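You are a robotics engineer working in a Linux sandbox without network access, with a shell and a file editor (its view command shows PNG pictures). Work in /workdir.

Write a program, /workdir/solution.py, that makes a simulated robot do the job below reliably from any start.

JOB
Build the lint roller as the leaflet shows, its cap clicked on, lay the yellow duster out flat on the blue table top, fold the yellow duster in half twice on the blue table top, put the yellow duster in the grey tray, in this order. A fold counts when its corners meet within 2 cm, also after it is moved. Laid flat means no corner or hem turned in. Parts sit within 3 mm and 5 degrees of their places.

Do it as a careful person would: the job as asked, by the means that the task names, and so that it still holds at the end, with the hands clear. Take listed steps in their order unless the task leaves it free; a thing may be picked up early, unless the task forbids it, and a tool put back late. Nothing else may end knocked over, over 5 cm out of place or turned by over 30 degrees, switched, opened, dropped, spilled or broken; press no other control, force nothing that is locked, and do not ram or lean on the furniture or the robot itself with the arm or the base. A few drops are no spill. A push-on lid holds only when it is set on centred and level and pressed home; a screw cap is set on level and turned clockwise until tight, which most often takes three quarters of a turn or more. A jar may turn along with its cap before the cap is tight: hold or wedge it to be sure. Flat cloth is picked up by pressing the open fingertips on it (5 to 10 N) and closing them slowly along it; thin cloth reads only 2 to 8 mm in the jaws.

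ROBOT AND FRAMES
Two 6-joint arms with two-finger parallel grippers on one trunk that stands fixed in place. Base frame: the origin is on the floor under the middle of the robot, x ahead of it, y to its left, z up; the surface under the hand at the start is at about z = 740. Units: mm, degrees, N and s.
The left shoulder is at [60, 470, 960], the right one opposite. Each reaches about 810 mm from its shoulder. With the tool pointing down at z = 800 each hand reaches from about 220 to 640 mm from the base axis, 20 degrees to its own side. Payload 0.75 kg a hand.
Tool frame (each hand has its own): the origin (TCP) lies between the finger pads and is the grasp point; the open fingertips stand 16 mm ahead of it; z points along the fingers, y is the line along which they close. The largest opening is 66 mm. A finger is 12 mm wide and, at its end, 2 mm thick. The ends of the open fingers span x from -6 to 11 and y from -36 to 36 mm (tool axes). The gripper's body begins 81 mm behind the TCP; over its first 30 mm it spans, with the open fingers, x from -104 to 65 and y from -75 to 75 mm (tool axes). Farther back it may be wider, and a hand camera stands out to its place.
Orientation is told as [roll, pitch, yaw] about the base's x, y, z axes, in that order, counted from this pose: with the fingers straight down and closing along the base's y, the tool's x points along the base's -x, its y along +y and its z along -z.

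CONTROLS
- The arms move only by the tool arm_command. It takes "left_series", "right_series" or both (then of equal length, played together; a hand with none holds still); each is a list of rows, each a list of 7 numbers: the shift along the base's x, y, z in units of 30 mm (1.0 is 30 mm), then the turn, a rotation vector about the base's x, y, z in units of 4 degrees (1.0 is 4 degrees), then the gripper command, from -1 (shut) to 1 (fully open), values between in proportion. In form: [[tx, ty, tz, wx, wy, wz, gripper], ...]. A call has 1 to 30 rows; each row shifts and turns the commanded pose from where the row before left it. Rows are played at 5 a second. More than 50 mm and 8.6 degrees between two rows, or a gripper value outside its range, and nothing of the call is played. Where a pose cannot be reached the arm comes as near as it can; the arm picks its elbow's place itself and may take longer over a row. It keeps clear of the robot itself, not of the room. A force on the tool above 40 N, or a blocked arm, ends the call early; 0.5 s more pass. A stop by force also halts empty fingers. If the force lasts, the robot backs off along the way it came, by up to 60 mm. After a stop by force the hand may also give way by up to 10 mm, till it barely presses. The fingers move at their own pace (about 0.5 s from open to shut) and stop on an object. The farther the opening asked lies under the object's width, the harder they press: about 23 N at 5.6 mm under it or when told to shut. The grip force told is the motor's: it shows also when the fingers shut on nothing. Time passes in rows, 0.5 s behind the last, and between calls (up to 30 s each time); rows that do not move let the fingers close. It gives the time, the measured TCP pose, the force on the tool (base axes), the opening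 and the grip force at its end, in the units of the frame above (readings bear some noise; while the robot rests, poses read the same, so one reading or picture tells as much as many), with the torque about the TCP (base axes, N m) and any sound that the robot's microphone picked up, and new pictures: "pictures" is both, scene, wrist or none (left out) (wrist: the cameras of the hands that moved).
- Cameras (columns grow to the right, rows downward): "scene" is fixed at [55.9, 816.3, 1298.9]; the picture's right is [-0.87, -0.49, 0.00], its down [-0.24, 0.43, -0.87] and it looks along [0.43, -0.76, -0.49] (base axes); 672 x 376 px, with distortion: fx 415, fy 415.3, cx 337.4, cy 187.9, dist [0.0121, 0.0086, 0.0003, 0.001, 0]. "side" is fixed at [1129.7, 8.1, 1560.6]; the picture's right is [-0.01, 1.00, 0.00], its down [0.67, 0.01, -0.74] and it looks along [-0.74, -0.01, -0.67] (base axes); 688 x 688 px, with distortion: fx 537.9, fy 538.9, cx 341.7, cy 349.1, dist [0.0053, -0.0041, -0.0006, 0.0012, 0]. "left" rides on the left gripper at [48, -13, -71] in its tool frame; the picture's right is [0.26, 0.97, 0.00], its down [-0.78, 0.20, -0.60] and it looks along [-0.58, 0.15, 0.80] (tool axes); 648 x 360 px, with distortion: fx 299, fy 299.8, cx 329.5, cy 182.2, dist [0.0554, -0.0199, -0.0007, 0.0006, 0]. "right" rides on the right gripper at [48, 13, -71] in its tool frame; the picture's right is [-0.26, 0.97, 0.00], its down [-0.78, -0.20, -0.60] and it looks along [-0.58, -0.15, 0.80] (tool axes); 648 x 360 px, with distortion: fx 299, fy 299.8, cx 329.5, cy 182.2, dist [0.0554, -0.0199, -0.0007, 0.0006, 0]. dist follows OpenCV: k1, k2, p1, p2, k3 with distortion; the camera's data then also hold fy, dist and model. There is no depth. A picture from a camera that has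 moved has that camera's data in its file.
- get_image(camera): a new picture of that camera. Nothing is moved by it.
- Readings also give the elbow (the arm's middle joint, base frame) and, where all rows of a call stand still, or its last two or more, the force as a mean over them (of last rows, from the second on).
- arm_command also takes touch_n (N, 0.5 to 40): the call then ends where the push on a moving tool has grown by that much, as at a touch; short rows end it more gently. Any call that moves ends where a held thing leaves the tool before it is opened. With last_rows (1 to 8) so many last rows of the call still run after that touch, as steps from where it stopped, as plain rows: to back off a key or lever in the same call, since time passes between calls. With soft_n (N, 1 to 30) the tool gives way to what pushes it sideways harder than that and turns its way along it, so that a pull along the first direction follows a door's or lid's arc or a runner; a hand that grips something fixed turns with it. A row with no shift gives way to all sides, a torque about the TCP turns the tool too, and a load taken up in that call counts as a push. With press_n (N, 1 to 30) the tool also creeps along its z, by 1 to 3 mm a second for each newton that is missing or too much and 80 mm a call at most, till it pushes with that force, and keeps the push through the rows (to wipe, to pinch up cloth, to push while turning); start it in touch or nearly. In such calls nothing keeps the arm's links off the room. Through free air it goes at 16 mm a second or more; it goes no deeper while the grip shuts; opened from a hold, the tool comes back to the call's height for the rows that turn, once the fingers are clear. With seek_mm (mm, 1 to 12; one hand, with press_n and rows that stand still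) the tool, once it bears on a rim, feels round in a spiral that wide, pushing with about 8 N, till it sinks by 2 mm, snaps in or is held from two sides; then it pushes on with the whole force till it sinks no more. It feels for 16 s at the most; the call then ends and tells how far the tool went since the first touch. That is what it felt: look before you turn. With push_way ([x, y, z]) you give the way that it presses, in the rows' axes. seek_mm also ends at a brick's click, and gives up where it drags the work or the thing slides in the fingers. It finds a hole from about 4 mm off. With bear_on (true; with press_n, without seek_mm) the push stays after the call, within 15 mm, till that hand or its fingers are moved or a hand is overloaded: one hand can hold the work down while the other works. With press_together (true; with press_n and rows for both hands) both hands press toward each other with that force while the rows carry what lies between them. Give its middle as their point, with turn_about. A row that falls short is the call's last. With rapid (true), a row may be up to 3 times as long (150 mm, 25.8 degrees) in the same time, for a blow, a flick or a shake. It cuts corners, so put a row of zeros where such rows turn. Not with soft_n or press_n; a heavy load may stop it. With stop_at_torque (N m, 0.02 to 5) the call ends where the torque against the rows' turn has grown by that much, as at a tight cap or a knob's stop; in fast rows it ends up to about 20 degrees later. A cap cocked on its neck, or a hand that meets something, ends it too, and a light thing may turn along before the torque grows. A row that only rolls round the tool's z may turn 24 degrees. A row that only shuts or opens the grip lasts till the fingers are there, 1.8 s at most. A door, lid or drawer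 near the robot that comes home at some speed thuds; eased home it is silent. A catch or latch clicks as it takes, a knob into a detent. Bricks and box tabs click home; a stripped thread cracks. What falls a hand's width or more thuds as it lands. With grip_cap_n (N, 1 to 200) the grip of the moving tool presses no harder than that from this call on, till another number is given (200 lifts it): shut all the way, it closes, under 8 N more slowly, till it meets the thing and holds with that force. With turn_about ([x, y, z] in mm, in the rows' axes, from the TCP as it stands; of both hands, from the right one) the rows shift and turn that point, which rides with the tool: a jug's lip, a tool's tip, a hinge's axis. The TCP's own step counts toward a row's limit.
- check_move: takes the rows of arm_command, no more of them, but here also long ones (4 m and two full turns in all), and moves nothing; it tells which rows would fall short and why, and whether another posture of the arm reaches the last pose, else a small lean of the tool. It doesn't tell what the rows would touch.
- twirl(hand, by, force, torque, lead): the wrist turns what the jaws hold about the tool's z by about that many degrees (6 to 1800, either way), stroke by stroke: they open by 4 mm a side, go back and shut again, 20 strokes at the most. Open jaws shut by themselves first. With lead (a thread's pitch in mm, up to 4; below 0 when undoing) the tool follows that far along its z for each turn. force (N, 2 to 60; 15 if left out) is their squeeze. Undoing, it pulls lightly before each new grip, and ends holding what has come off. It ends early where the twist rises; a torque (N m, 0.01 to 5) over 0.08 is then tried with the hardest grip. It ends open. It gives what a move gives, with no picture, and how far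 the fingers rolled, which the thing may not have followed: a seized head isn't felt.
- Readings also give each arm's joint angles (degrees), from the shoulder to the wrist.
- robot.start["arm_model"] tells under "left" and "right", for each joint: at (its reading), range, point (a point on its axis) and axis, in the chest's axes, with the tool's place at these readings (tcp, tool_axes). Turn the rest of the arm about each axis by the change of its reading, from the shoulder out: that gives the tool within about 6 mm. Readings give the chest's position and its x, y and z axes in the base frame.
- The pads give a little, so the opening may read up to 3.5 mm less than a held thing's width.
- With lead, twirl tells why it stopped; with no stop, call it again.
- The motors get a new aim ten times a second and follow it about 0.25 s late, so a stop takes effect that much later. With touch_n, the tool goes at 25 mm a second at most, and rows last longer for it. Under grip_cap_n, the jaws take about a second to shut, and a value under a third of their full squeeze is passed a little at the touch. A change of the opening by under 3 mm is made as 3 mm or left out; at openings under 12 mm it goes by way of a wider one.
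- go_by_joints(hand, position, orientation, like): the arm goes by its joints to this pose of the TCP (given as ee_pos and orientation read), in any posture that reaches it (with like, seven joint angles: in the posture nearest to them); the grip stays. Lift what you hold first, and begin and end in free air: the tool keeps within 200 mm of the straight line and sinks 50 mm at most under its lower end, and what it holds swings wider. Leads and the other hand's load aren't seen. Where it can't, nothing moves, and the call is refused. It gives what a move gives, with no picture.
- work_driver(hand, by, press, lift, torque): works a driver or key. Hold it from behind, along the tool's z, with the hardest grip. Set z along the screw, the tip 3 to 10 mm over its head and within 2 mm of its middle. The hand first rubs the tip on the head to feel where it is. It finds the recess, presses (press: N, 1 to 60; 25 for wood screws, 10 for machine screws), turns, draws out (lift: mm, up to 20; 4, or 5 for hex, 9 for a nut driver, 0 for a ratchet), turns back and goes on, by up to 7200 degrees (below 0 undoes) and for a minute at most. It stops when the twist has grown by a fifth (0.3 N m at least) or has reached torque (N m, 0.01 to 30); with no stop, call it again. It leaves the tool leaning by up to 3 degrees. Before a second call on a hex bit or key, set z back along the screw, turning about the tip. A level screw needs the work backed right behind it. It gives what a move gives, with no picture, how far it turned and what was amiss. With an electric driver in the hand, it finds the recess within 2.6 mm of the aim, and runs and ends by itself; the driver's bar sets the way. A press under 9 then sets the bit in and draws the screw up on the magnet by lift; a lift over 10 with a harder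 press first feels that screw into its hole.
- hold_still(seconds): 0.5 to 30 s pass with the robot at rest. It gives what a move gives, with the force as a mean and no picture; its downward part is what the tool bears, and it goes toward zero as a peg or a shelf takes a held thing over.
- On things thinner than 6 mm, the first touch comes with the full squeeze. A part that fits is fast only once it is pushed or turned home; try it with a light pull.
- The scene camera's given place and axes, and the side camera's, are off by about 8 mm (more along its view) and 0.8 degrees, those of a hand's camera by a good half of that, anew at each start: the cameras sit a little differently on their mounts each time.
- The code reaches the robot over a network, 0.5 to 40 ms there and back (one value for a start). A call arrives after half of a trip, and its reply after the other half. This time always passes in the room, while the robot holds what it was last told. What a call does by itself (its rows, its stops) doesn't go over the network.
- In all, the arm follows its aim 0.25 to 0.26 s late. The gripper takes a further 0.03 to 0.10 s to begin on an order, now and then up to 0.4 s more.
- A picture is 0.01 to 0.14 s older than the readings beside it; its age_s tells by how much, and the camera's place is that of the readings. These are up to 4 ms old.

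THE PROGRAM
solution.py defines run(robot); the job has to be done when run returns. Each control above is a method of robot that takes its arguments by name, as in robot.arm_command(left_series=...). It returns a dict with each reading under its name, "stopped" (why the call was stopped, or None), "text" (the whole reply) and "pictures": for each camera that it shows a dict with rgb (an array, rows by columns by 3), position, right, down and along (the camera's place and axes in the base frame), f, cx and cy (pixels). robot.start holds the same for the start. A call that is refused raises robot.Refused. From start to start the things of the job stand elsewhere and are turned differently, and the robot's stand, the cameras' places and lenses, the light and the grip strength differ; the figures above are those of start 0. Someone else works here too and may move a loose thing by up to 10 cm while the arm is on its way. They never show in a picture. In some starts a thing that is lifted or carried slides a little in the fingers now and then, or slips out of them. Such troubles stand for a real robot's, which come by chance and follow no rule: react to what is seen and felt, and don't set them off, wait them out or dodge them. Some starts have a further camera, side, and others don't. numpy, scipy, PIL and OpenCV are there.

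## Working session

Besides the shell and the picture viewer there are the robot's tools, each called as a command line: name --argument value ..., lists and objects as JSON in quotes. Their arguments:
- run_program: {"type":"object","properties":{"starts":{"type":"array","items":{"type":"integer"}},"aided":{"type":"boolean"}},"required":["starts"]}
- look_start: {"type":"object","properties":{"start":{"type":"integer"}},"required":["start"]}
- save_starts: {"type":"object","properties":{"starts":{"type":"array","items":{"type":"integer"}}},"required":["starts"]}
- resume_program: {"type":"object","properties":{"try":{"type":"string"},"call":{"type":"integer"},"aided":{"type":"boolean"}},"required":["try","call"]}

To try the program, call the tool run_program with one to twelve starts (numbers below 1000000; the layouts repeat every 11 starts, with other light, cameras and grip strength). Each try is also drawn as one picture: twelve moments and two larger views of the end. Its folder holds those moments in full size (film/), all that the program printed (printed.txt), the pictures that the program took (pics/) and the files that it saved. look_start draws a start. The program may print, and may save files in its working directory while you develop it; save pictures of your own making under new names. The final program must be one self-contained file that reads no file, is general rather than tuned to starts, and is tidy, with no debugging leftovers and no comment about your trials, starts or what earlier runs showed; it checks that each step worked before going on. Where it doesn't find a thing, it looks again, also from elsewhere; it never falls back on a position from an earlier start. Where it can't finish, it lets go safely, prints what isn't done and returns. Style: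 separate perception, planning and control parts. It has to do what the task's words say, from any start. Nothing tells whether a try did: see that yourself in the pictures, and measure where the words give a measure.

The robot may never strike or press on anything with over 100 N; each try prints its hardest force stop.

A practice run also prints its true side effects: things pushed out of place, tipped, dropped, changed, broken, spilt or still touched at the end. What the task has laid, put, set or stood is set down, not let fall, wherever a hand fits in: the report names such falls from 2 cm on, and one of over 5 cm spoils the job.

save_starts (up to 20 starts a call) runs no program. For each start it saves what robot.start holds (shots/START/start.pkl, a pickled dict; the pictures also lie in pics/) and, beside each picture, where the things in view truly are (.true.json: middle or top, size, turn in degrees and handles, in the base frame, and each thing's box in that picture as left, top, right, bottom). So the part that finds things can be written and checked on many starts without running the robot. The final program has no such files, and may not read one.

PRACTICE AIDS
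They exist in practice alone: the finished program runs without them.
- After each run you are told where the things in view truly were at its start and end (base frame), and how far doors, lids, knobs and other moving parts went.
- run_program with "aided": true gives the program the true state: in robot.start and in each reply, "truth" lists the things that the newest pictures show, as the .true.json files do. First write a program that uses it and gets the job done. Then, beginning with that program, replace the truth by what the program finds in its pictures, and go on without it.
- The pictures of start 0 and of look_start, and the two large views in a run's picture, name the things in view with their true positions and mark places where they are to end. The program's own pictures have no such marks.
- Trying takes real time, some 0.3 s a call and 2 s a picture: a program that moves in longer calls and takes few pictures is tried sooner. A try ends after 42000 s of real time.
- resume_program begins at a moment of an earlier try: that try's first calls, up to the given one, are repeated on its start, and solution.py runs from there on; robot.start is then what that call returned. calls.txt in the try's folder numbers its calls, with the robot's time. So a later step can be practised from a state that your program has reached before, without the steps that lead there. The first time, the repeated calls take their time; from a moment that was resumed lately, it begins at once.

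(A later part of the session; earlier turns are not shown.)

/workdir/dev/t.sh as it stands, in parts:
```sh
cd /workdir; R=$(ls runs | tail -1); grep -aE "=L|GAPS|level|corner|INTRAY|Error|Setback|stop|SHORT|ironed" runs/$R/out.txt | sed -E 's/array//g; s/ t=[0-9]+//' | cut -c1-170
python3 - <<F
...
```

```bash
cd /workdir; for s in $(seq 136 147); do echo "=== $s"; grep -E "FLAT\?|=SMOOTH|=CHECK|=PEEL|=TOP|DONE|anew|Error|Failure|Traceback|=FINAL" runs/137_start$s/out.txt | sed -E 's/ t=[0-9]+//; s/\[\[.*//' | cut -c1-170; done
```

```text
=== 136
[390] rt=732 DONE 1
[625] rt=2570 FLAT? sides [358.  353.2 337.6 351.4] cut [10.8  6.3 28.5  1.4] stray 20.1 area 0.945 
[625] rt=2570 =SMOOTH [ 218.3 -172.8] (0, 'right', -136)
[640] rt=2617 =SMOOTH [566.3 175.2] (0, 'left', 76)
[666] rt=2679 FLAT? sides [351.6 352.4 346.7 350.1] cut [11.8  4.5 27.4  2.7] stray 18.9 area 0.932 
[666] rt=2679 =SMOOTH [ 222.9 -171.5] (0, 'right', -136)
[681] rt=2724 =SMOOTH [573.7 173.7] (40, 'left', 45)
[734] rt=2854 FLAT? sides [352.3 344.9 343.3 351.3] cut [8.9 5.7 8.3 4.3] stray 7.1 area 0.964 
[734] rt=2854 DONE 2
[860] rt=3379 =CHECK 2 7 juts [4.8 5.8] whole 1.0 [482.5 149.5]
[863] rt=3384 =CHECK 2 49 juts [-0.   9.8] whole 1.0 [ 457.8 -199.8]
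[925] rt=3657 =PEEL 1 2.0
Spreading the duster anew: the corners of the duster's 2 layers don't meet.
[926] rt=3661 DONE 1
Spreading the duster anew: there is no room to take the duster's edge.
[1073] rt=4798 DONE 1
[1407] rt=6628 FLAT? sides [316.1 359.  324.5 349.4] cut [1.4 3.6 4.7 2. ] stray 13.3 area 0.885 
[1408] rt=6628 FLAT? sides [316.1 359.  324.5 349.4] cut [1.4 3.6 4.7 2. ] stray 13.3 area 0.885 
Spreading the duster anew: the duster doesn't come to lie flat.
[1498] rt=7003 DONE 1
Traceback (most recent call last):
<run_path>.Failure: the time is up
=== 137
[382] rt=744 DONE 1
Spreading the duster anew: the duster's hem doesn't lie open.
[503] rt=1840 DONE 1
Spreading the duster anew: the duster's hem doesn't lie open.
[627] rt=2749 DONE 1
Spreading the duster anew: the duster's hem doesn't lie open.
[744] rt=3632 DONE 1
[969] rt=5053 FLAT? sides [352.2 357.8 337.1 342.1] cut [ 7.1  5.9 11.6  1. ] stray 6.8 area 0.938 
[969] rt=5053 =SMOOTH [582.  160.3] (80, 'left', 47)
[1025] rt=5262 FLAT? sides [349.  354.6 338.  340.9] cut [5.  8.1 9.8 2. ] stray 8.0 area 0.936 
[1025] rt=5262 =SMOOTH [580.  155.8] (80, 'left', 46)
[1077] rt=5447 FLAT? sides [348.7 349.4 339.1 345.3] cut [5.8 4.3 8.9 0.8] stray 6.6 area 0.947 
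[1185] rt=5979 FLAT? sides [310.4 355.6 338.1 345.6] cut [1.6 5.5 8.9 7.7] stray 17.6 area 0.874 
[1185] rt=5979 =SMOOTH [554.4 166.5] (40, 'left', 79)
[1238] rt=6098 FLAT? sides [302.4 354.1 352.6 335.3] cut [ 3.5  5.5 22.4  4.3] stray 18.3 area 0.868 
[1350] rt=6528 FLAT? sides [353.2 353.3 346.1 350.1] cut [4.3 2.  6.9 0.2] stray 6.0 area 0.961 
[1351] rt=6529 FLAT? sides [353.2 353.3 346.1 350.1] cut [4.3 2.  6.9 0.2] stray 6.0 area 0.961 
[1351] rt=6529 DONE 2
[1476] rt=6845 =CHECK 2 14 juts [-0.   1.7] whole 1.0 [494.4 144.9]
[1479] rt=6848 =CHECK 2 10 juts [-0.   3.8] whole 1.0 [ 474.1 -203.4]
[1616] rt=7372 DONE 3
Traceback (most recent call last):
<run_path>.Failure: the time is up
=== 138
[380] rt=717 DONE 1
Spreading the duster anew: the duster's hem doesn't lie open.
[488] rt=1715 DONE 1
[680] rt=2831 FLAT? sides [326.4 355.2 352.2 347.1] cut [2.5 0.6 0.6 1.7] stray 4.9 area 0.890 
[681] rt=2832 FLAT? sides [326.4 355.2 352.2 347.1] cut [2.5 0.6 0.6 1.7] stray 4.9 area 0.890 
[793] rt=3512 FLAT? sides [344.7 352.2 355.9 349.8] cut [ 2.2  1.7  1.2 13.8] stray 11.4 area 0.911 
[793] rt=3512 =SMOOTH [216.2 119.9] (0, 'left', 140)
[817] rt=3585 FLAT? sides [346.2 354.2 352.6 345.3] cut [1.7 2.2 2.1 4.4] stray 6.1 area 0.910 
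[818] rt=3586 FLAT? sides [346.2 354.2 352.6 345.3] cut [1.7 2.2 2.1 4.4] stray 6.1 area 0.910 
[818] rt=3586 DONE 2
[959] rt=4264 =CHECK 2 21 juts [-0.  1.] whole 0.99 [459.  134.7]
[962] rt=4268 =CHECK 2 33 juts [-0. -0.] whole 0.92 [ 494.8 -217.3]
[990] rt=4399 =PEEL 13 2.2
Spreading the duster anew: the corners of the duster's 2 layers don't meet.
[991] rt=4402 DONE 1
Spreading the duster anew: the duster's hem doesn't lie open.
[1085] rt=5287 DONE 1
Spreading the duster anew: the duster's hem doesn't lie open.
[1209] rt=6040 DONE 1
[1502] rt=7195 FLAT? sides [337.1 349.6 277.  357.5] cut [0.8 3.3 0.1 3.8] stray 24.3 area 0.788 
[1503] rt=7196 FLAT? sides [337.1 349.6 277.  357.5] cut [0.8 3.3 0.1 3.8] stray 24.3 area 0.788 
Traceback (most recent call last):
<run_path>.Failure: the time is up
=== 139
[344] rt=698 DONE 1
[637] rt=2851 FLAT? sides [353.7 361.9 237.6 361.2] cut [ 7.5 12.6  4.7  1.4] stray 67.2 area 0.867 
[638] rt=2852 FLAT? sides [353.7 361.9 237.6 361.2] cut [ 7.5 12.6  4.7  1.4] stray 67.2 area 0.867 
[746] rt=3425 FLAT? sides [355.1 353.4 348.2 353.8] cut [ 6.7  6.8 10.3  1. ] stray 6.1 area 0.972 
[747] rt=3425 FLAT? sides [355.1 353.4 348.2 353.8] cut [ 6.7  6.8 10.3  1. ] stray 6.1 area 0.972 
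[747] rt=3425 DONE 2
[871] rt=4002 =CHECK 2 10 juts [3.5 6.1] whole 1.0 [476.2  -6.1]
[874] rt=4006 =CHECK 2 72 juts [-0.  13.3] whole 1.0 [ 476.8 -360.9]
[934] rt=4242 =PEEL 1 8.7
Spreading the duster anew: the corners of the duster's 2 layers don't meet.
[935] rt=4246 DONE 1
[1135] rt=5622 FLAT? sides [346.2 355.7 356.5 349.5] cut [ 0.5  8.4  5.9 17.9] stray 9.4 area 0.962 
[1135] rt=5622 =SMOOTH [223.5  24.8] (0, 'left', 136)
[1160] rt=5683 FLAT? sides [350.8 355.4 352.7 354.5] cut [ 1.1  8.1  0.3 16.5] stray 7.6 area 0.966 
[1160] rt=5683 =SMOOTH [213.2  37.2] (0, 'left', 136)
[1184] rt=5741 FLAT? sides [351.5 353.9 353.6 355.4] cut [ 1.1  8.2  1.1 16.8] stray 8.2 area 0.963 
[1297] rt=6283 FLAT? sides [352.7 355.8 346.8 350.7] cut [ 9.9  6.3 10.   4.7] stray 10.2 area 0.962 
[1297] rt=6283 =SMOOTH [578.   24.9] (80, 'right', 75)
[1350] rt=6419 FLAT? sides [319.2 319.  344.4 349.6] cut [6.5 0.9 1.5 5. ] stray 5.3 area 0.876 
[1351] rt=6420 FLAT? sides [319.2 319.  344.4 349.6] cut [6.5 0.9 1.5 5. ] stray 5.3 area 0.876 
[1462] rt=6813 FLAT? sides [344.7 356.9 349.3 350.8] cut [ 1.   9.2  1.  17.1] stray 8.2 area 0.947 
[1462] rt=6814 =SMOOTH [212.5  28.7] (0, 'left', 138)
[1486] rt=6861 FLAT? sides [347.8 355.5 351.5 353.3] cut [ 1.8  8.2  0.5 15.6] stray 9.0 area 0.956 
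[1486] rt=6861 =SMOOTH [207.6  32.1] (0, 'left', 123)
[1510] rt=6906 FLAT? sides [348.8 354.5 349.5 354. ] cut [ 0.6  8.5  0.4 13.4] stray 7.4 area 0.950 
Traceback (most recent call last):
<run_path>.Failure: the time is up
=== 140
[355] rt=709 DONE 1
[537] rt=2048 FLAT? sides [315.5 361.5 362.7 351.4] cut [9.9 4.1 7.  9.9] stray 10.3 area 0.907 
[538] rt=2049 FLAT? sides [315.5 361.5 362.7 351.4] cut [9.9 4.1 7.  9.9] stray 10.3 area 0.907 
[652] rt=2765 FLAT? sides [353.5 359.1 352.3 351.6] cut [3.3 3.2 4.6 2.6] stray 3.8 area 0.956 
[653] rt=2766 FLAT? sides [353.5 359.1 352.3 351.6] cut [3.3 3.2 4.6 2.6] stray 3.8 area 0.956 
[653] rt=2766 DONE 2
Spreading the duster anew: the duster doesn't lie as a rectangle of 350 by 175 mm.
[799] rt=3406 DONE 1
Spreading the duster anew: the duster's hem doesn't lie open.
[916] rt=4236 DONE 1
Spreading the duster anew: the duster's hem doesn't lie open.
[1044] rt=5100 DONE 1
[1275] rt=6490 FLAT? sides [347.8 355.6 351.4 353.7] cut [1.3 5.5 1.1 2.5] stray 4.3 area 0.940 
[1276] rt=6491 FLAT? sides [347.8 355.6 351.4 353.7] cut [1.3 5.5 1.1 2.5] stray 4.3 area 0.940 
[1276] rt=6491 DONE 2
[1423] rt=6875 =CHECK 2 10 juts [8.2 6.1] whole 1.0 [484.9  73.4]
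[1426] rt=6878 =CHECK 2 17 juts [-0.   4.7] whole 1.0 [ 472.9 -271. ]
[1563] rt=7326 DONE 3
Traceback (most recent call last):
<run_path>.Failure: the time is up
=== 141
[400] rt=772 DONE 1
Spreading the duster anew: the duster's hem doesn't lie open.
[522] rt=1786 DONE 1
[745] rt=3373 FLAT? sides [349.9 353.8 349.2 352.8] cut [1.8 6.5 2.  0.5] stray 4.5 area 0.949 
[746] rt=3374 FLAT? sides [349.9 353.8 349.2 352.8] cut [1.8 6.5 2.  0.5] stray 4.5 area 0.949 
[746] rt=3374 DONE 2
[866] rt=3926 =CHECK 2 27 juts [-0.   9.3] whole 1.0 [491.5  50.8]
[928] rt=4272 =PEEL 1 2.4
Spreading the duster anew: the corners of the duster's 2 layers don't meet.
[929] rt=4276 DONE 1
[1077] rt=5328 FLAT? sides [337.6 357.1 355.5 349.7] cut [ 2.6 29.5  8.2  2. ] stray 25.2 area 0.917 
[1077] rt=5328 =SMOOTH [ 573.5 -284.7] (0, 'right', -48)
[1099] rt=5399 FLAT? sides [338.9 348.8 354.8 355.3] cut [ 4.8 27.8  6.   2.1] stray 23.2 area 0.916 
[1099] rt=5399 =SMOOTH [ 574.8 -279.1] (0, 'right', -46)
[1123] rt=5459 FLAT? sides [336.5 349.2 354.6 353.6] cut [ 4.7 26.4  6.1  2. ] stray 21.8 area 0.913 
[1234] rt=5962 FLAT? sides [349.5 352.6 351.5 352.1] cut [2.1 4.8 4.4 0.4] stray 4.5 area 0.948 
[1235] rt=5963 FLAT? sides [349.5 352.6 351.5 352.1] cut [2.1 4.8 4.4 0.4] stray 4.5 area 0.948 
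[1235] rt=5963 DONE 2
[1362] rt=6372 =CHECK 2 31 juts [61.9 12.5] whole 1.0 [427.8  49.2]
[1421] rt=6538 =PEEL 1 2.0
Spreading the duster anew: the corners of the duster's 2 layers don't meet.
[1422] rt=6540 DONE 1
[1578] rt=7183 FLAT? sides [347.8 354.  350.2 354. ] cut [4.2 4.  0.  0.2] stray 4.0 area 0.954 
[1579] rt=7184 FLAT? sides [347.8 354.  350.2 354. ] cut [4.2 4.  0.  0.2] stray 4.0 area 0.954 
[1579] rt=7184 DONE 2
Traceback (most recent call last):
<run_path>.Failure: the time is up
=== 142
[391] rt=729 DONE 1
[573] rt=2054 FLAT? sides [347.  359.7 353.5 349.4] cut [ 1.  37.4  7.8  0.4] stray 27.3 area 0.915 
[573] rt=2054 =SMOOTH [ 601.9 -211.9] (0, 'right', -44)
[595] rt=2130 FLAT? sides [345.9 353.4 354.3 353.4] cut [ 0.8 38.8  7.1  1.3] stray 29.4 area 0.916 
[595] rt=2130 =SMOOTH [ 604.5 -205. ] (0, 'right', -43)
[617] rt=2196 FLAT? sides [349.6 350.5 353.9 354.2] cut [ 2.4 40.6  8.8  1.8] stray 31.0 area 0.915 
[726] rt=2791 FLAT? sides [361.8 356.1 323.8 355.6] cut [ 5.3 10.1  3.5  1.4] stray 6.5 area 0.922 
[726] rt=2791 =SMOOTH [ 601.9 -239.9] (0, 'right', -45)
[748] rt=2843 FLAT? sides [364.3 349.8 323.2 355.1] cut [ 4.4 12.   1.1  1.5] stray 7.7 area 0.927 
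[857] rt=3405 FLAT? sides [347.3 356.3 352.6 349.1] cut [0.9 2.4 3.3 0. ] stray 5.8 area 0.938 
[858] rt=3405 FLAT? sides [347.3 356.3 352.6 349.1] cut [0.9 2.4 3.3 0. ] stray 5.8 area 0.938 
[858] rt=3405 DONE 2
[997] rt=4056 =CHECK 2 7 juts [ 1.8 11.7] whole 1.0 [462.  116.9]
[1000] rt=4060 =CHECK 2 41 juts [-0. -0.] whole 0.97 [ 483.  -231.6]
[1026] rt=4185 =PEEL 13 2.5
Spreading the duster anew: the corners of the duster's 2 layers don't meet.
[1027] rt=4188 DONE 1
Spreading the duster anew: the duster's hem doesn't lie open.
[1195] rt=5468 DONE 1
[1432] rt=6663 FLAT? sides [352.5 354.7 351.9 353.2] cut [ 3.5 11.3  3.5  0.4] stray 5.9 area 0.947 
[1433] rt=6664 FLAT? sides [352.5 354.7 351.9 353.2] cut [ 3.5 11.3  3.5  0.4] stray 5.9 area 0.947 
[1433] rt=6664 DONE 2
[1589] rt=7104 =CHECK 2 148 juts [3.1 0.7] whole 1.0 [482.9 121.3]
[1648] rt=7272 =PEEL 1 5.5
Spreading the duster anew: the corners of the duster's 2 layers don't meet.
[1649] rt=7274 DONE 1
Traceback (most recent call last):
<run_path>.Failure: the time is up
=== 143
[348] rt=662 DONE 1
[546] rt=2159 FLAT? sides [320.  353.3 320.7 349.8] cut [1.9 4.  1.2 8.7] stray 4.6 area 0.890 
[547] rt=2160 FLAT? sides [320.  353.3 320.7 349.8] cut [1.9 4.  1.2 8.7] stray 4.6 area 0.890 
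[653] rt=2809 FLAT? sides [354.5 352.8 347.4 351.4] cut [7.2 2.5 0.9 0.6] stray 4.1 area 0.981 
[654] rt=2810 FLAT? sides [354.5 352.8 347.4 351.4] cut [7.2 2.5 0.9 0.6] stray 4.1 area 0.981 
[654] rt=2810 DONE 2
Spreading the duster anew: the duster's edges don't meet.
[765] rt=3337 DONE 1
[842] rt=3780 FLAT? sides [344.7 355.1 352.9 351. ] cut [1.5 5.9 5.9 7.5] stray 4.3 area 0.976 
[843] rt=3781 FLAT? sides [344.7 355.1 352.9 351. ] cut [1.5 5.9 5.9 7.5] stray 4.3 area 0.976 
[843] rt=3781 DONE 2
[964] rt=4305 =CHECK 2 13 juts [ 2.8 11.1] whole 1.0 [471.6 119.1]
[967] rt=4309 =CHECK 2 15 juts [-0.   1.9] whole 1.0 [ 471.7 -232.6]
[1107] rt=5397 DONE 3
[1120] rt=5414 =CHECK 4 13 juts [ 8.6 -0. ] whole 0.93 [444.6  27.6]
[1216] rt=5900 =TOP [-100.4   60.8] juts [16.9 -0. ] whole 1.0
[1238] rt=5969 =TOP [-99.7  60.8] juts [14.7 -0. ] whole 1.0
[1257] rt=6029 =TOP [-88.7 112.7] juts [12.8 -0. ] whole 1.0
[1259] rt=6032 =CHECK 4 11 juts [12.8 -0. ] whole 1.0 [ 297.3 -277.3]
[1260] rt=6033 DONE 4
[1261] rt=6033 =FINAL 
[1294] rt=6135 =PEEL 13 1.7
[1295] rt=6139 DONE 1
Spreading the duster anew: the duster's hem doesn't lie open.
[1398] rt=6631 DONE 1
Traceback (most recent call last):
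<run_path>.Failure: the time is up
=== 144
[372] rt=668 DONE 1
Spreading the duster anew: the duster's hem doesn't lie open.
[492] rt=1820 DONE 1
Spreading the duster anew: the duster's hem doesn't lie open.
[597] rt=2703 DONE 1
[770] rt=3666 FLAT? sides [337.8 355.1 349.3 349.5] cut [ 3.3  9.6 13.8 19.6] stray 22.9 area 0.896 
[770] rt=3666 =SMOOTH [ 619.5 -139.5] (0, 'right', -41)
[786] rt=3713 =SMOOTH [595.  214.8] (40, 'left', 36)
[833] rt=3865 =SMOOTH [248.4 171.3] (0, 'left', 141)
[857] rt=3952 FLAT? sides [343.9 343.4 342.9 345.6] cut [ 1.3 12.7  9.4  1.8] stray 8.8 area 0.854 
[857] rt=3952 =SMOOTH [ 614.3 -103.2] (40, 'right', -38)
[911] rt=4097 FLAT? sides [345.4 342.3 341.7 346.8] cut [ 0.2  4.6  7.5 21.4] stray 7.3 area 0.870 
[1021] rt=4751 FLAT? sides [347.7 352.1 352.9 354.7] cut [3.3 2.6 6.3 8. ] stray 8.0 area 0.949 
[1022] rt=4752 FLAT? sides [347.7 352.1 352.9 354.7] cut [3.3 2.6 6.3 8. ] stray 8.0 area 0.949 
[1022] rt=4752 DONE 2
Spreading the duster anew: the duster doesn't lie as a rectangle of 350 by 175 mm.
[1136] rt=5286 DONE 1
Spreading the duster anew: a tip of the duster can't be pinched.
[1223] rt=5791 DONE 1
[1457] rt=6712 FLAT? sides [352.2 352.  351.2 355.2] cut [3.2 1.9 5.1 4.4] stray 3.8 area 0.947 
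[1458] rt=6712 FLAT? sides [352.2 352.  351.2 355.2] cut [3.2 1.9 5.1 4.4] stray 3.8 area 0.947 
[1458] rt=6712 DONE 2
[1572] rt=7029 =CHECK 2 21 juts [-0. -0.] whole 1.0 [513.5 163.9]
[1575] rt=7032 =CHECK 2 13 juts [-0.   0.3] whole 1.0 [ 493.5 -183. ]
[1762] rt=7670 DONE 3
Traceback (most recent call last):
<run_path>.Failure: the time is up
=== 145
[637] rt=1134 DONE 1
Spreading the duster anew: a tip of the duster can't be pinched.
[774] rt=2281 DONE 1
Spreading the duster anew: the duster's hem doesn't lie open.
[890] rt=3213 DONE 1
Spreading the duster anew: the duster's hem doesn't lie open.
[1186] rt=5322 DONE 1
Spreading the duster anew: the duster's hem doesn't lie open.
[1312] rt=6123 DONE 1
Spreading the duster anew: the duster's hem doesn't lie open.
[1452] rt=6727 DONE 1
Traceback (most recent call last):
<run_path>.Failure: the time is up
=== 146
[393] rt=765 DONE 1
Spreading the duster anew: the duster's hem doesn't lie open.
[521] rt=1925 DONE 1
Spreading the duster anew: the duster's hem doesn't lie open.
[653] rt=2897 DONE 1
Spreading the duster anew: the duster's hem doesn't lie open.
[782] rt=3926 DONE 1
Spreading the duster anew: the duster's hem doesn't lie open.
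[908] rt=4987 DONE 1
[1239] rt=6750 FLAT? sides [348.7 354.4 346.3 353.9] cut [ 4.9  4.4 10.7  4.3] stray 7.9 area 0.953 
[1240] rt=6751 FLAT? sides [348.7 354.4 346.3 353.9] cut [ 4.9  4.4 10.7  4.3] stray 7.9 area 0.953 
[1240] rt=6751 DONE 2
[1393] rt=7175 =CHECK 2 12 juts [-0.   5.1] whole 0.84 [472.2 104.9]
[1459] rt=7329 =PEEL 1 2.3
Spreading the duster anew: the corners of the duster's 2 layers don't meet.
[1460] rt=7331 DONE 1
Traceback (most recent call last):
<run_path>.Failure: the time is up
=== 147
[350] rt=697 DONE 1
[582] rt=2420 FLAT? sides [352.3 357.  335.2 349.8] cut [ 3.8  6.4 53.5  0.9] stray 40.6 area 0.922 
[583] rt=2420 FLAT? sides [352.3 357.  335.2 349.8] cut [ 3.8  6.4 53.5  0.9] stray 40.6 area 0.922 
[697] rt=2995 FLAT? sides [361.8 359.  332.1 350.5] cut [ 1.5 10.7  7.1  6.4] stray 8.5 area 0.949 
[697] rt=2995 =SMOOTH [ 594.2 -157.4] (0, 'right', -41)
[714] rt=3051 =SMOOTH [554.2 199.3] (40, 'left', 51)
[771] rt=3208 FLAT? sides [352.  354.9 346.9 352.1] cut [2.2 6.8 3.8 6.7] stray 6.1 area 0.965 
[772] rt=3209 FLAT? sides [352.  354.9 346.9 352.1] cut [2.2 6.8 3.8 6.7] stray 6.1 area 0.965 
[772] rt=3209 DONE 2
[897] rt=3769 =CHECK 2 30 juts [ 1.8 15.2] whole 1.0 [466.2 167. ]
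[924] rt=3881 =PEEL 13 1.8
Spreading the duster anew: the corners of the duster's 2 layers don't meet.
[925] rt=3884 DONE 1
[1184] rt=5703 FLAT? sides [349.3 356.7 347.5 348.3] cut [0.3 7.9 5.5 4.7] stray 4.8 area 0.947 
[1185] rt=5703 FLAT? sides [349.3 356.7 347.5 348.3] cut [0.3 7.9 5.5 4.7] stray 4.8 area 0.947 
[1185] rt=5703 DONE 2
[1310] rt=6123 =CHECK 2 37 juts [ 3.4 11.3] whole 1.0 [456.6 165.3]
[1372] rt=6333 =PEEL 1 2.0
Spreading the duster anew: the corners of the duster's 2 layers don't meet.
[1373] rt=6335 DONE 1
Spreading the duster anew: the duster's hem doesn't lie open.
[1495] rt=6873 DONE 1
Traceback (most recent call last):
<run_path>.Failure: the time is up
```

```bash
cd /workdir; for s in $(seq 136 147); do echo "=== $s"; grep -E "=SWEPT|=IRON|=CHECK|=RED|=FLAP|=THIN|landed|DONE [234]|rectangle|edges don|RECT \(350.0, 175" runs/137_start$s/out.txt | sed -E "s/ t=[0-9]+ rt=[0-9]+//; s/ open.*//; s/ moved.*//; s/landed \[[^]]*\] \[[^]]*\] \[[^]]*\] \[[^]]*\]/landed/; s/, /,/g" | cut -c1-150; done | head -330
```

```text
=== 136
[587]   =FLAP right [26.1 17. ] seen 29 0.123 w 1.8 h 10
[606]   =FLAP left [27.9 13. ] seen 25 0.191 w 2.2 h 10
[640] =IRON [[222,174,741],[229,-163,741],[570,-185,741],[534,167,743]]
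[658] =IRON [[223,174,742],[229,-163,741],[570,-185,741],[544,164,743]]
[681] =IRON [[223,174,742],[226,-166,741],[569,-185,741],[544,164,743]]
[712] =IRON [[226,177,742],[226,-166,741],[571,-179,741],[548,135,743]]
[734] DONE 2
[772]   =FLAP right [27.7 20.6] seen 29 0.136 w 1.8 h 10
[793]   =FLAP left [26.7 11.9] seen 24 0.145 w 1.8 h 10
[808] landed [[455,152,763],[434,-188,773],[470,-195,741],[480,151,744]]
[809]   =RED left 33.5 0.098 flap 25.3 miss 0.0 lat
[810]   =RED right 32.0 0.148 flap 30.3 miss -1.9 lat
[815] =SWEPT [[481,150,744],[459,-191,752],[471,-196,741],[483,152,742]]
[831] =IRON [[480,150,744],[462,-190,752],[472,-195,741],[481,152,742]]
[849] =IRON [[482,150,744],[456,-193,751],[468,-199,741],[482,152,742]]
[858] RECT (350.0,175.0) sides [172.5 348.3 179.1 354.4] [[482,150,744],[456,-193,751],[468,-199,741],[482,152,742]]
[860] =CHECK 2 7 juts [4.8 5.8] whole 1.0 [482.5 149.5]
[863] =CHECK 2 49 juts [-0.   9.8] whole 1.0 [ 457.8 -199.8]
[1371]   =FLAP right [25.9 16.1] seen None 0.001 w 3.2 h 11
[1388]   =FLAP left [21.5 11.9] seen None 0.0 w 2.4 h 10
=== 137
[931]   =FLAP right [26.  16.8] seen 20 0.053 w 1.9 h 12
[950]   =FLAP left [27.4 12.6] seen 26 0.156 w 2.2 h 11
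[1002] =IRON [[252,154,745],[536,49,741],[582,-183,744],[234,-174,756]]
[1055] =IRON [[254,154,744],[536,50,741],[581,-184,744],[234,-174,756]]
[1147]   =FLAP right [27.3 16.6] seen None 0.0 w 2.6 h 11
[1166]   =FLAP left [32.5 16.3] seen None 0.003 w 3.0 h 8
[1216] =IRON [[535,122,746],[209,126,758],[260,-204,742],[545,-185,741]]
[1312]   =FLAP right [26.3 16.5] seen 23 0.079 w 1.8 h 11
[1331]   =FLAP left [28.3 13.7] seen 26 0.163 w 2.6 h 11
[1351] DONE 2
[1389]   =FLAP right [26.9 16.8] seen 24 0.126 w 1.7 h 9
[1407]   =FLAP left [28.1 14.2] seen 28 0.126 w 2.3 h 11
[1422] landed [[432,137,749],[461,156,741],[463,-199,745],[441,-189,766]]
[1423]   =RED left 26.0 0.035 flap 29.3 miss 0.9 lat
[1424]   =RED right 32.0 0.121 flap 25.8 miss 1.1 lat
[1429] =SWEPT [[454,139,776],[464,156,741],[470,-197,742],[460,-181,769]]
[1447] =IRON [[488,144,743],[462,156,741],[468,-196,741],[476,-198,741]]
[1465] =IRON [[489,143,743],[461,156,741],[468,-197,741],[475,-198,741]]
[1474] RECT (350.0,175.0) sides [169.5 349.7 181.4 357.4] [[489,143,743],[461,156,741],[468,-197,741],[475,-198,741]]
[1476] =CHECK 2 14 juts [-0.   1.7] whole 1.0 [494.4 144.9]
[1479] =CHECK 2 10 juts [-0.   3.8] whole 1.0 [ 474.1 -203.4]
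[1506] RECT (350.0,175.0) sides [360.9 172.8 355.3 184.6] [[241,17,743],[229,-12,741],[584,8,741],[585,15,741]]
[1538]   =FLAP right [34.9 24.2] seen 28 0.11 w 3.4 h 9
[1558]   =FLAP left [33.8 31.4] seen 27 0.074 w 2.5 h 7
[1573] landed [[428,-4,749],[434,-30,753],[460,1,741],[463,8,741]]
[1574]   =RED left 29.0 0.114 flap 30.8 miss -0.9 lat
[1575]   =RED right 28.0 0.049 flap 31.3 miss -0.2 lat
[1580] =SWEPT [[482,4,764],[464,-24,754],[478,4,741],[481,11,741]]
[1597] =IRON [[485,7,762],[472,-22,759],[476,6,741],[479,13,741]]
[1614] =IRON [[483,10,762],[470,-18,759],[474,9,741],[476,16,741]]
[1616] DONE 3
  File "solution.py",line 2557,in look_at_rectangle
=== 138
[644]   =FLAP right [26.2 14.5] seen 32 0.173 w 2.2 h 9
[661]   =FLAP left [26.7 12. ] seen 31 0.142 w 2.2 h 11
[754]   =FLAP right [26.5 16.5] seen 24 0.183 w 1.8 h 10
[774]   =FLAP left [28.6 15. ] seen 36 0.068 w 3.2 h 10
[809] =IRON [[238,-231,741],[213,114,741],[558,147,746],[582,-205,744]]
[818] DONE 2
[859]   =FLAP right [25.5 14.7] seen 32 0.103 w 1.8 h 10
[878]   =FLAP left [28.7 12. ] seen 29 0.086 w 2.5 h 11
[893] landed [[442,-225,760],[411,121,749],[442,135,746],[469,-215,744]]
[894]   =RED left 23.5 0.045 flap 30.8 miss 2.4 lat
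[895]   =RED right 12.0 0.063 flap 33.3 miss 12.4 lat
[909] landed [[430,-222,761],[406,123,750],[439,137,746],[469,-215,744]]
[910]   =RED left 20.5 0.03 flap 34.8 miss 2.4 lat
[911]   =RED right 11.5 0.069 flap 46.3 miss 2.3 lat
[916] =SWEPT [[459,-219,742],[425,120,760],[440,137,746],[469,-215,743]]
[932] =IRON [[476,-215,743],[443,114,754],[439,133,745],[471,-215,741]]
[948] =IRON [[476,-215,743],[441,114,756],[439,134,745],[472,-214,741]]
[957] RECT (350.0,175.0) sides [160.8 342.3 160.1 354.6] [[476,-215,743],[441,114,756],[439,134,745],[472,-214,741]]
[959] =CHECK 2 21 juts [-0.  1.] whole 0.99 [459.  134.7]
[962] =CHECK 2 33 juts [-0. -0.] whole 0.92 [ 494.8 -217.3]
[1466]   =FLAP right [31.2 17.3] seen 32 0.032 w 2.5 h 10
[1483]   =FLAP left [21.  14.3] seen 18 0.036 w 2.5 h 7
=== 139
[597]   =FLAP right [26.7 19.9] seen None 0.003 w 2.9 h 9
[618]   =FLAP left [27.7 12.5] seen 12 0.038 w 3.8 h 5
[707]   =FLAP right [26.4 18.2] seen 20 0.07 w 2.0 h 10
[727]   =FLAP left [26.3 13.1] seen 20 0.064 w 1.7 h 16
[747] DONE 2
[784]   =FLAP right [24.7 18.1] seen 28 0.074 w 2.0 h 7
[803]   =FLAP left [28.8 12.5] seen 32 0.139 w 2.0 h 9
[818] landed [[433,-6,758],[452,-342,748],[483,-351,741],[452,-29,741]]
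[819]   =RED left 20.5 0.077 flap 33.8 miss 4.1 lat
[820]   =RED right 32.0 0.133 flap 29.8 miss -2.8 lat
[825] =SWEPT [[479,-10,748],[466,-348,760],[487,-352,741],[456,-31,741]]
[842] =IRON [[478,-4,741],[467,-347,761],[487,-351,741],[453,-30,741]]
[860] =IRON [[474,1,741],[469,-347,758],[490,-351,741],[447,-24,741]]
[869] RECT (350.0,175.0) sides [175.  355.1 174.9 359.3] [[474,1,741],[469,-347,758],[490,-351,741],[447,-24,741]]
[871] =CHECK 2 10 juts [3.5 6.1] whole 1.0 [476.2  -6.1]
[874] =CHECK 2 72 juts [-0.  13.3] whole 1.0 [ 476.8 -360.9]
[1098]   =FLAP right [28.  18.2] seen 25 0.13 w 2.6 h 8
[1116]   =FLAP left [25.6 13.9] seen 28 0.077 w 2.3 h 7
[1152] =IRON [[218,-317,750],[563,-305,741],[560,45,744],[233,21,741]]
[1176] =IRON [[211,-310,750],[557,-300,741],[556,50,744],[228,28,741]]
[1258]   =FLAP right [26.8 20.1] seen 32 0.142 w 1.7 h 9
[1278]   =FLAP left [26.6 14.1] seen 24 0.079 w 1.7 h 7
[1328] =IRON [[573,-313,741],[232,-318,750],[233,23,748],[511,-33,755]]
[1423]   =FLAP right [24.8 16.1] seen 24 0.132 w 2.0 h 8
[1443]   =FLAP left [27.3 14.4] seen 39 0.032 w 2.6 h 7
[1478] =IRON [[226,-322,750],[569,-293,741],[555,55,745],[228,15,741]]
[1502] =IRON [[213,-310,748],[559,-284,741],[544,64,745],[217,28,741]]
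[1586]   =FLAP right [26.9 19.1] seen 31 0.13 w 2.0 h 10
[1606]   =FLAP left [24.8 11.7] seen 32 0.113 w 2.0 h 7
=== 140
[501]   =FLAP right [30.  19.6] seen 31 0.136 w 2.3 h 9
[518]   =FLAP left [26.4 11.3] seen 33 0.093 w 2.3 h 8
[612]   =FLAP right [29.1 16.2] seen 28 0.12 w 2.0 h 8
[633]   =FLAP left [27.7 13.1] seen 29 0.144 w 2.0 h 5
[653] DONE 2
[695]   =FLAP right [30.3 19.9] seen 29 0.079 w 2.0 h 8
[714]   =FLAP left [26.3 12.1] seen 27 0.165 w 2.0 h 9
[729] landed [[446,51,751],[438,-270,775],[464,-284,750],[470,53,749]]
[730]   =RED left 22.0 0.039 flap 28.8 miss 7.4 lat
[731]   =RED right 29.0 0.123 flap 30.8 miss -2.9 lat
[745] landed [[440,51,752],[437,-272,774],[460,-287,750],[467,56,751]]
[746]   =RED left 20.5 0.033 flap 36.3 miss 2.5 lat
[747]   =RED right 28.0 0.128 flap 29.3 miss -0.9 lat
[752] =SWEPT [[508,47,742],[466,-286,741],[462,-288,741],[478,57,750]]
[771] =IRON [[508,50,743],[466,-287,742],[461,-288,741],[471,58,745]]
[789] =IRON [[507,48,743],[462,-289,742],[457,-290,741],[471,57,748]]
[798] RECT (350.0,175.0) sides [170.7 359.7 155.4 357.2] [[507,48,743],[462,-289,742],[457,-290,741],[471,57,748]]
Spreading the duster anew: the duster doesn't lie as a rectangle of 350 by 175 mm.
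[1236]   =FLAP right [25.2 16.4] seen 16 0.134 w 1.6 h 9
[1256]   =FLAP left [27.3 13.5] seen 12 0.062 w 2.0 h 6
[1276] DONE 2
[1319]   =FLAP right [25.2 15.4] seen 17 0.208 w 2.0 h 8
[1340]   =FLAP left [29.8 14.9] seen 26 0.125 w 2.3 h 6
[1355] landed [[457,-271,762],[472,-256,754],[480,73,758],[458,56,772]]
[1356]   =RED left 35.0 0.083 flap 27.3 miss -2.9 lat
[1357]   =RED right 32.0 0.072 flap 18.8 miss 7.3 lat
[1371] landed [[450,-268,761],[468,-257,754],[483,77,757],[462,60,771]]
[1372]   =RED left 34.5 0.098 flap 23.3 miss 0.3 lat
[1373]   =RED right 29.5 0.043 flap 26.3 miss 3.7 lat
[1378] =SWEPT [[471,-270,752],[475,-261,752],[495,77,743],[491,70,745]]
[1395] =IRON [[473,-270,752],[476,-262,751],[495,75,742],[491,68,744]]
[1412] =IRON [[477,-268,748],[479,-264,747],[492,78,741],[488,70,744]]
[1421] RECT (350.0,175.0) sides [173.6 345.2 176.2 357.1] [[477,-268,748],[479,-264,747],[492,78,741],[488,70,744]]
[1423] =CHECK 2 10 juts [8.2 6.1] whole 1.0 [484.9  73.4]
[1426] =CHECK 2 17 juts [-0.   4.7] whole 1.0 [ 472.9 -271. ]
[1451] RECT (350.0,175.0) sides [361.3 175.6 350.4 176.2] [[587,10,748],[583,14,747],[237,13,741],[244,9,744]]
[1487]   =FLAP right [33.9 24.1] seen 29 0.18 w 8.6 h 7
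[1507]   =FLAP left [35.6 30.8] seen 25 0.116 w 2.7 h 8
[1522] landed [[405,10,748],[398,14,747],[372,0,762],[371,-10,759]]
[1523]   =RED left 33.5 0.144 flap 28.3 miss -3.6 lat
[1524]   =RED right 29.5 0.13 flap 32.8 miss -1.9 lat
[1529] =SWEPT [[405,12,747],[397,16,747],[388,16,751],[395,2,755]]
[1545] =IRON [[402,12,746],[394,16,746],[388,16,753],[396,5,755]]
[1561] =IRON [[399,11,745],[391,15,745],[389,16,750],[396,10,751]]
[1563] DONE 3
  File "solution.py",line 2557,in look_at_rectangle
=== 141
[706]   =FLAP right [26.8 18.7] seen 23 0.048 w 1.6 h 9
[726]   =FLAP left [30.3 12.7] seen 26 0.126 w 2.4 h 7
[746] DONE 2
[781]   =FLAP right [25.6 18.1] seen 21 0.066 w 2.0 h 9
[798]   =FLAP left [28.5 10.3] seen 28 0.176 w 2.4 h 11
[813] landed [[435,61,748],[458,64,753],[488,-278,755],[466,-270,769]]
[814]   =RED left 29.0 0.071 flap 29.3 miss 1.2 lat
[815]   =RED right 36.0 0.148 flap 22.8 miss -1.6 lat
[820] =SWEPT [[477,60,757],[477,67,741],[491,-279,752],[486,-286,746]]
[839] =IRON [[483,60,750],[472,68,741],[490,-282,747],[483,-289,743]]
[855] =IRON [[481,60,750],[470,69,742],[493,-281,745],[485,-290,742]]
[864] RECT (350.0,175.0) sides [175.8 355.7 171.4 358.2] [[481,60,750],[470,69,742],[493,-281,745],[485,-290,742]]
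[866] =CHECK 2 27 juts [-0.   9.3] whole 1.0 [491.5  50.8]
[1039]   =FLAP right [24.8 18.4] seen 32 0.112 w 2.0 h 9
[1058]   =FLAP left [29. 12.] seen 28 0.138 w 1.6 h 11
[1092] =IRON [[587,71,741],[512,-251,741],[244,-279,744],[237,69,750]]
[1116] =IRON [[590,72,741],[522,-251,741],[255,-286,744],[240,64,750]]
[1194]   =FLAP right [26.2 17. ] seen 26 0.132 w 2.4 h 9
[1215]   =FLAP left [28.1 16.4] seen 26 0.057 w 1.6 h 11
[1235] DONE 2
[1277]   =FLAP right [27.9 12.9] seen 28 0.077 w 2.0 h 9
[1297]   =FLAP left [27.3  9.7] seen 27 0.047 w 1.6 h 8
[1312] landed [[431,50,760],[454,-279,769],[494,-281,741],[457,68,741]]
[1313]   =RED left 28.5 0.059 flap 28.8 miss -0.3 lat
[1314]   =RED right None 0.003 flap 29.3 miss None lat
[1319] =SWEPT [[480,48,749],[506,-277,742],[501,-279,741],[460,68,741]]
[1335] =IRON [[494,52,741],[515,-282,741],[499,-280,741],[457,67,741]]
[1351] =IRON [[491,53,741],[514,-283,741],[500,-280,741],[454,68,741]]
[1360] RECT (350.0,175.0) sides [161.8 358.  161.7 356.4] [[491,53,741],[514,-283,741],[500,-280,741],[454,68,741]]
[1362] =CHECK 2 31 juts [61.9 12.5] whole 1.0 [427.8  49.2]
[1539]   =FLAP right [26.8 20.5] seen 26 0.133 w 1.6 h 10
[1559]   =FLAP left [27.4 12.2] seen 27 0.12 w 2.0 h 4
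[1579] DONE 2
[1617]   =FLAP right [25.2 21.4] seen 28 0.111 w 2.0 h 9
[1637]   =FLAP left [28.9 12.5] seen 24 0.083 w 7.6 h 10
[1652] landed [[429,42,744],[447,-283,767],[486,-287,741],[467,59,747]]
[1653]   =RED left 26.0 0.056 flap 25.8 miss 6.7 lat
[1654]   =RED right None 0.0 flap 29.3 miss None lat
[1668] landed [[424,39,742],[457,-283,769],[491,-286,741],[466,57,746]]
[1669]   =RED left 22.5 0.07 flap 32.3 miss 2.9 lat
[1670]   =RED right None 0.001 flap 29.3 miss None lat
[1675] =SWEPT [[435,46,750],[443,-291,755],[513,-283,741],[478,59,747]]
[1691] =IRON [[489,44,741],[520,-290,760],[511,-287,741],[472,63,741]]
[1707] =IRON [[494,44,741],[519,-291,759],[509,-288,741],[473,64,741]]
  File "solution.py",line 2557,in look_at_rectangle
=== 142
[535]   =FLAP right [24.8 18.1] seen 22 0.123 w 1.8 h 10
[554]   =FLAP left [28.4 12. ] seen 31 0.174 w 2.0 h 8
[588] =IRON [[585,108,775],[515,-187,741],[250,-231,745],[239,119,749]]
[610] =IRON [[585,108,774],[516,-184,741],[251,-232,746],[239,119,749]]
[687]   =FLAP right [26.2 17.4] seen 24 0.043 w 1.8 h 10
[707]   =FLAP left [27.5 13.1] seen 24 0.166 w 2.0 h 11
[741] =IRON [[254,120,752],[231,-226,741],[584,-245,741],[546,100,745]]
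[818]   =FLAP right [25.9 17.4] seen 32 0.066 w 2.0 h 11
[838]   =FLAP left [27.4 14.6] seen 32 0.144 w 1.8 h 9
[858] DONE 2
[893]   =FLAP right [26.  15.8] seen 33 0.107 w 2.0 h 9
[914]   =FLAP left [28.8 13. ] seen 33 0.172 w 2.5 h 11
[929] landed [[457,115,741],[472,-227,749],[427,-237,759],[433,91,762]]
[930]   =RED left 23.0 0.157 flap 34.3 miss 2.3 lat
[931]   =RED right 14.0 0.064 flap 34.8 miss 10.6 lat
[945] landed [[453,119,741],[473,-224,749],[428,-237,759],[424,92,760]]
[946]   =RED left 21.0 0.041 flap 35.3 miss 0.4 lat
[947]   =RED right 13.0 0.104 flap 44.3 miss 2.5 lat
[952] =SWEPT [[454,118,741],[478,-224,748],[456,-238,747],[454,98,751]]
[968] =IRON [[452,119,741],[478,-224,748],[455,-240,747],[455,101,745]]
[986] =IRON [[451,121,741],[474,-230,746],[454,-239,743],[453,100,743]]
[995] RECT (350.0,175.0) sides [173.2 342.1 179.4 358.9] [[451,121,741],[474,-230,746],[454,-239,743],[453,100,743]]
[997] =CHECK 2 7 juts [ 1.8 11.7] whole 1.0 [462.  116.9]
[1000] =CHECK 2 41 juts [-0. -0.] whole 0.97 [ 483.  -231.6]
[1394]   =FLAP right [29.4 17.5] seen 26 0.138 w 1.8 h 11
[1413]   =FLAP left [26.2 12.9] seen 27 0.036 w 1.8 h 9
[1433] DONE 2
[1472]   =FLAP right [26.6 16.7] seen 34 0.124 w 2.2 h 10
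[1492]   =FLAP left [27.8 13.2] seen 25 0.14 w 1.8 h 9
[1507] landed [[424,-238,758],[454,-225,757],[481,109,742],[448,88,768]]
[1508]   =RED left None 0.007 flap 26.8 miss None lat
[1509]   =RED right 7.5 0.052 flap 35.3 miss 15.8 lat
[1523] landed [[418,-236,759],[457,-221,757],[480,112,744],[452,90,769]]
[1524]   =RED left 16.5 0.131 flap 26.8 miss 14.7 lat
[1525]   =RED right None 0.002 flap 50.8 miss None lat
[1539] landed [[419,-234,758],[455,-225,756],[481,113,744],[438,92,768]]
[1540]   =RED left 17.5 0.146 flap 41.8 miss -0.8 lat
[1541]   =RED right 9.0 0.052 flap 50.8 miss -0.7 lat
[1546] =SWEPT [[413,-232,746],[481,-223,750],[479,114,744],[443,81,770]]
[1562] =IRON [[496,-218,756],[481,-223,741],[480,111,746],[452,71,751]]
[1578] =IRON [[494,-222,758],[482,-225,741],[482,113,743],[467,80,749]]
[1587] RECT (350.0,175.0) sides [168.7 339.6 179.6 365.9] [[494,-222,758],[482,-225,741],[482,113,743],[467,80,749]]
[1589] =CHECK 2 148 juts [3.1 0.7] whole 1.0 [482.9 121.3]
=== 143
[509]   =FLAP right [29.5 19.2] seen 31 0.119 w 2.4 h 10
[527]   =FLAP left [26.8 12.7] seen 29 0.124 w 1.9 h 10
[614]   =FLAP right [28.3 19. ] seen 23 0.043 w 2.2 h 13
[634]   =FLAP left [28.3 13.7] seen 24 0.158 w 1.7 h 13
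[654] DONE 2
[692]   =FLAP right [27.  16.9] seen 24 0.063 w 1.9 h 9
[715]   =FLAP left [26.9 14.4] seen 28 0.163 w 1.9 h 12
[730] landed [[446,101,764],[453,-225,749],[486,-229,747],[469,109,751]]
[731]   =RED left 24.5 0.038 flap 29.8 miss 5.2 lat
[732]   =RED right 20.0 0.101 flap 25.8 miss 13.1 lat
[746] landed [[440,105,761],[447,-224,750],[488,-231,744],[461,112,751]]
[747]   =RED left 10.5 0.111 flap 33.8 miss 16.8 lat
[748]   =RED right 19.0 0.108 flap 38.3 miss 2.3 lat
[762] landed [[424,101,763],[448,-224,749],[490,-233,743],[461,114,751]]
[763]   =RED left 47.0 0.069 flap 47.8 miss -34.7 lat
[764]   =RED right 18.0 0.112 flap 39.3 miss 1.5 lat
Spreading the duster anew: the duster's edges don't meet.
[802]   =FLAP right [24.2 16.6] seen 30 0.116 w 2.2 h 10
[823]   =FLAP left [27.4 10.4] seen 31 0.167 w 1.9 h 12
[843] DONE 2
[878]   =FLAP right [26.  15.6] seen 32 0.113 w 2.6 h 9
[897]   =FLAP left [29.5 12.6] seen 32 0.134 w 1.9 h 11
[912] landed [[473,125,741],[464,-217,752],[440,-230,759],[444,104,751]]
[913]   =RED left 25.0 0.125 flap 33.8 miss 0.3 lat
[914]   =RED right 21.5 0.121 flap 33.8 miss 3.5 lat
[919] =SWEPT [[475,123,742],[469,-218,753],[464,-230,741],[465,109,758]]
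[935] =IRON [[473,124,741],[472,-221,752],[469,-230,752],[472,113,757]]
[953] =IRON [[472,129,741],[476,-224,748],[471,-231,748],[474,121,752]]
[962] RECT (350.0,175.0) sides [174.8 355.7 177.7 353.4] [[472,129,741],[476,-224,748],[471,-231,748],[474,121,752]]
[964] =CHECK 2 13 juts [ 2.8 11.1] whole 1.0 [471.6 119.1]
[967] =CHECK 2 15 juts [-0.   1.9] whole 1.0 [ 471.7 -232.6]
[993] RECT (350.0,175.0) sides [358.7 174.6 357.2 176.5] [[240,10,741],[590,17,749],[598,13,748],[248,11,753]]
[1026]   =FLAP right [33.1 27.8] seen 24 0.116 w 4.8 h 9
[1047]   =FLAP left [35.6 33.9] seen 28 0.099 w 3.4 h 14
[1062] landed [[400,2,748],[437,16,749],[445,11,749],[423,11,774]]
[1063]   =RED left 32.5 0.104 flap 31.3 miss -4.1 lat
[1064]   =RED right 29.0 0.074 flap 27.8 miss 1.5 lat
[1069] =SWEPT [[450,15,764],[455,20,744],[462,14,744],[461,21,744]]
[1086] =IRON [[459,17,750],[454,18,743],[461,12,744],[459,20,744]]
[1105] =IRON [[456,19,750],[452,18,743],[459,13,744],[456,20,743]]
[1107] DONE 3
[1120] =CHECK 4 13 juts [ 8.6 -0. ] whole 0.93 [444.6  27.6]
[1233] =IRON [[292,-327,752],[302,-317,748],[304,-314,749],[293,-318,746]]
[1259] =CHECK 4 11 juts [12.8 -0. ] whole 1.0 [ 297.3 -277.3]
[1260] DONE 4
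=== 144
[732]   =FLAP right [23.6 14.4] seen 16 0.153 w 1.9 h 11
[751]   =FLAP left [27.6 13.5] seen None -0.002 w 2.6 h 9
[786] =IRON [[585,-127,741],[589,209,741],[294,166,741],[292,-180,747]]
[816] =IRON [[585,-127,741],[570,170,741],[294,167,741],[294,-177,747]]
[849] =IRON [[590,-102,741],[567,233,741],[229,192,745],[276,-147,747]]
[890] =IRON [[601,-85,741],[563,237,741],[231,202,711],[285,-142,747]]
[983]   =FLAP right [26.  16.7] seen 20 0.142 w 2.1 h 11
[1002]   =FLAP left [26.6  9.6] seen 23 0.064 w 1.8 h 12
[1022] DONE 2
[1048]   =FLAP right [27.  17.2] seen 22 0.157 w 9.1 h 9
[1071]   =FLAP left [27.1 10.7] seen 24 0.063 w 1.9 h 9
[1086] landed [[456,-194,759],[455,148,762],[479,163,741],[485,-182,741]]
[1087]   =RED left None 0.02 flap 25.3 miss None lat
[1088]   =RED right None 0.006 flap 23.8 miss None lat
[1093] =SWEPT [[499,-189,757],[423,148,760],[477,166,741],[507,-176,741]]
[1110] =IRON [[523,-185,748],[418,147,748],[475,166,741],[505,-179,741]]
[1126] =IRON [[522,-186,743],[421,145,745],[474,166,741],[503,-180,741]]
[1135] RECT (350.0,175.0) sides [179.9 355.1 155.1 352.5] [[522,-186,743],[421,145,745],[474,166,741],[503,-180,741]]
Spreading the duster anew: the duster doesn't lie as a rectangle of 350 by 175 mm.
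[1418]   =FLAP right [28.5 19.1] seen 27 0.103 w 1.8 h 9
[1438]   =FLAP left [29.6 12.8] seen 33 0.086 w 2.2 h 12
[1458] DONE 2
[1488]   =FLAP right [28.4 21.6] seen 29 0.132 w 1.8 h 10
[1505]   =FLAP left [27.9 11.9] seen 32 0.112 w 2.2 h 10
[1520] landed [[481,-181,744],[476,169,741],[443,154,749],[453,-162,777]]
[1521]   =RED left None 0.019 flap 33.3 miss None lat
[1522]   =RED right 28.5 0.198 flap 30.8 miss -0.8 lat
[1527] =SWEPT [[494,-181,744],[488,169,741],[438,156,745],[457,-178,769]]
[1543] =IRON [[495,-182,741],[488,173,741],[519,155,747],[502,-181,741]]
[1561] =IRON [[494,-183,741],[485,174,741],[516,157,745],[500,-182,741]]
[1570] RECT (350.0,175.0) sides [172.7 350.3 182.1 354.8] [[494,-183,741],[485,174,741],[516,157,745],[500,-182,741]]
[1572] =CHECK 2 21 juts [-0. -0.] whole 1.0 [513.5 163.9]
[1575] =CHECK 2 13 juts [-0.   0.3] whole 1.0 [ 493.5 -183. ]
[1600] RECT (350.0,175.0) sides [361.8 171.8 358.2 185.2] [[600,5,741],[244,-9,741],[260,20,746],[600,11,741]]
[1630]   =FLAP right [32.7 23.9] seen 29 0.146 w 9.1 h 9
[1647] =THIN left 2.2 [315.9 -23.8 748.2] [[635,11,741],[319,-34,769],[321,1,772],[635,17,741]]
[1672]   =FLAP left [35.  31.8] seen 26 0.095 w 10.9 h 7
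[1687] landed [[482,-5,741],[346,-145,774],[448,-12,767],[483,1,741]]
[1688]   =RED left 33.5 0.044 flap 29.8 miss -4.8 lat
```

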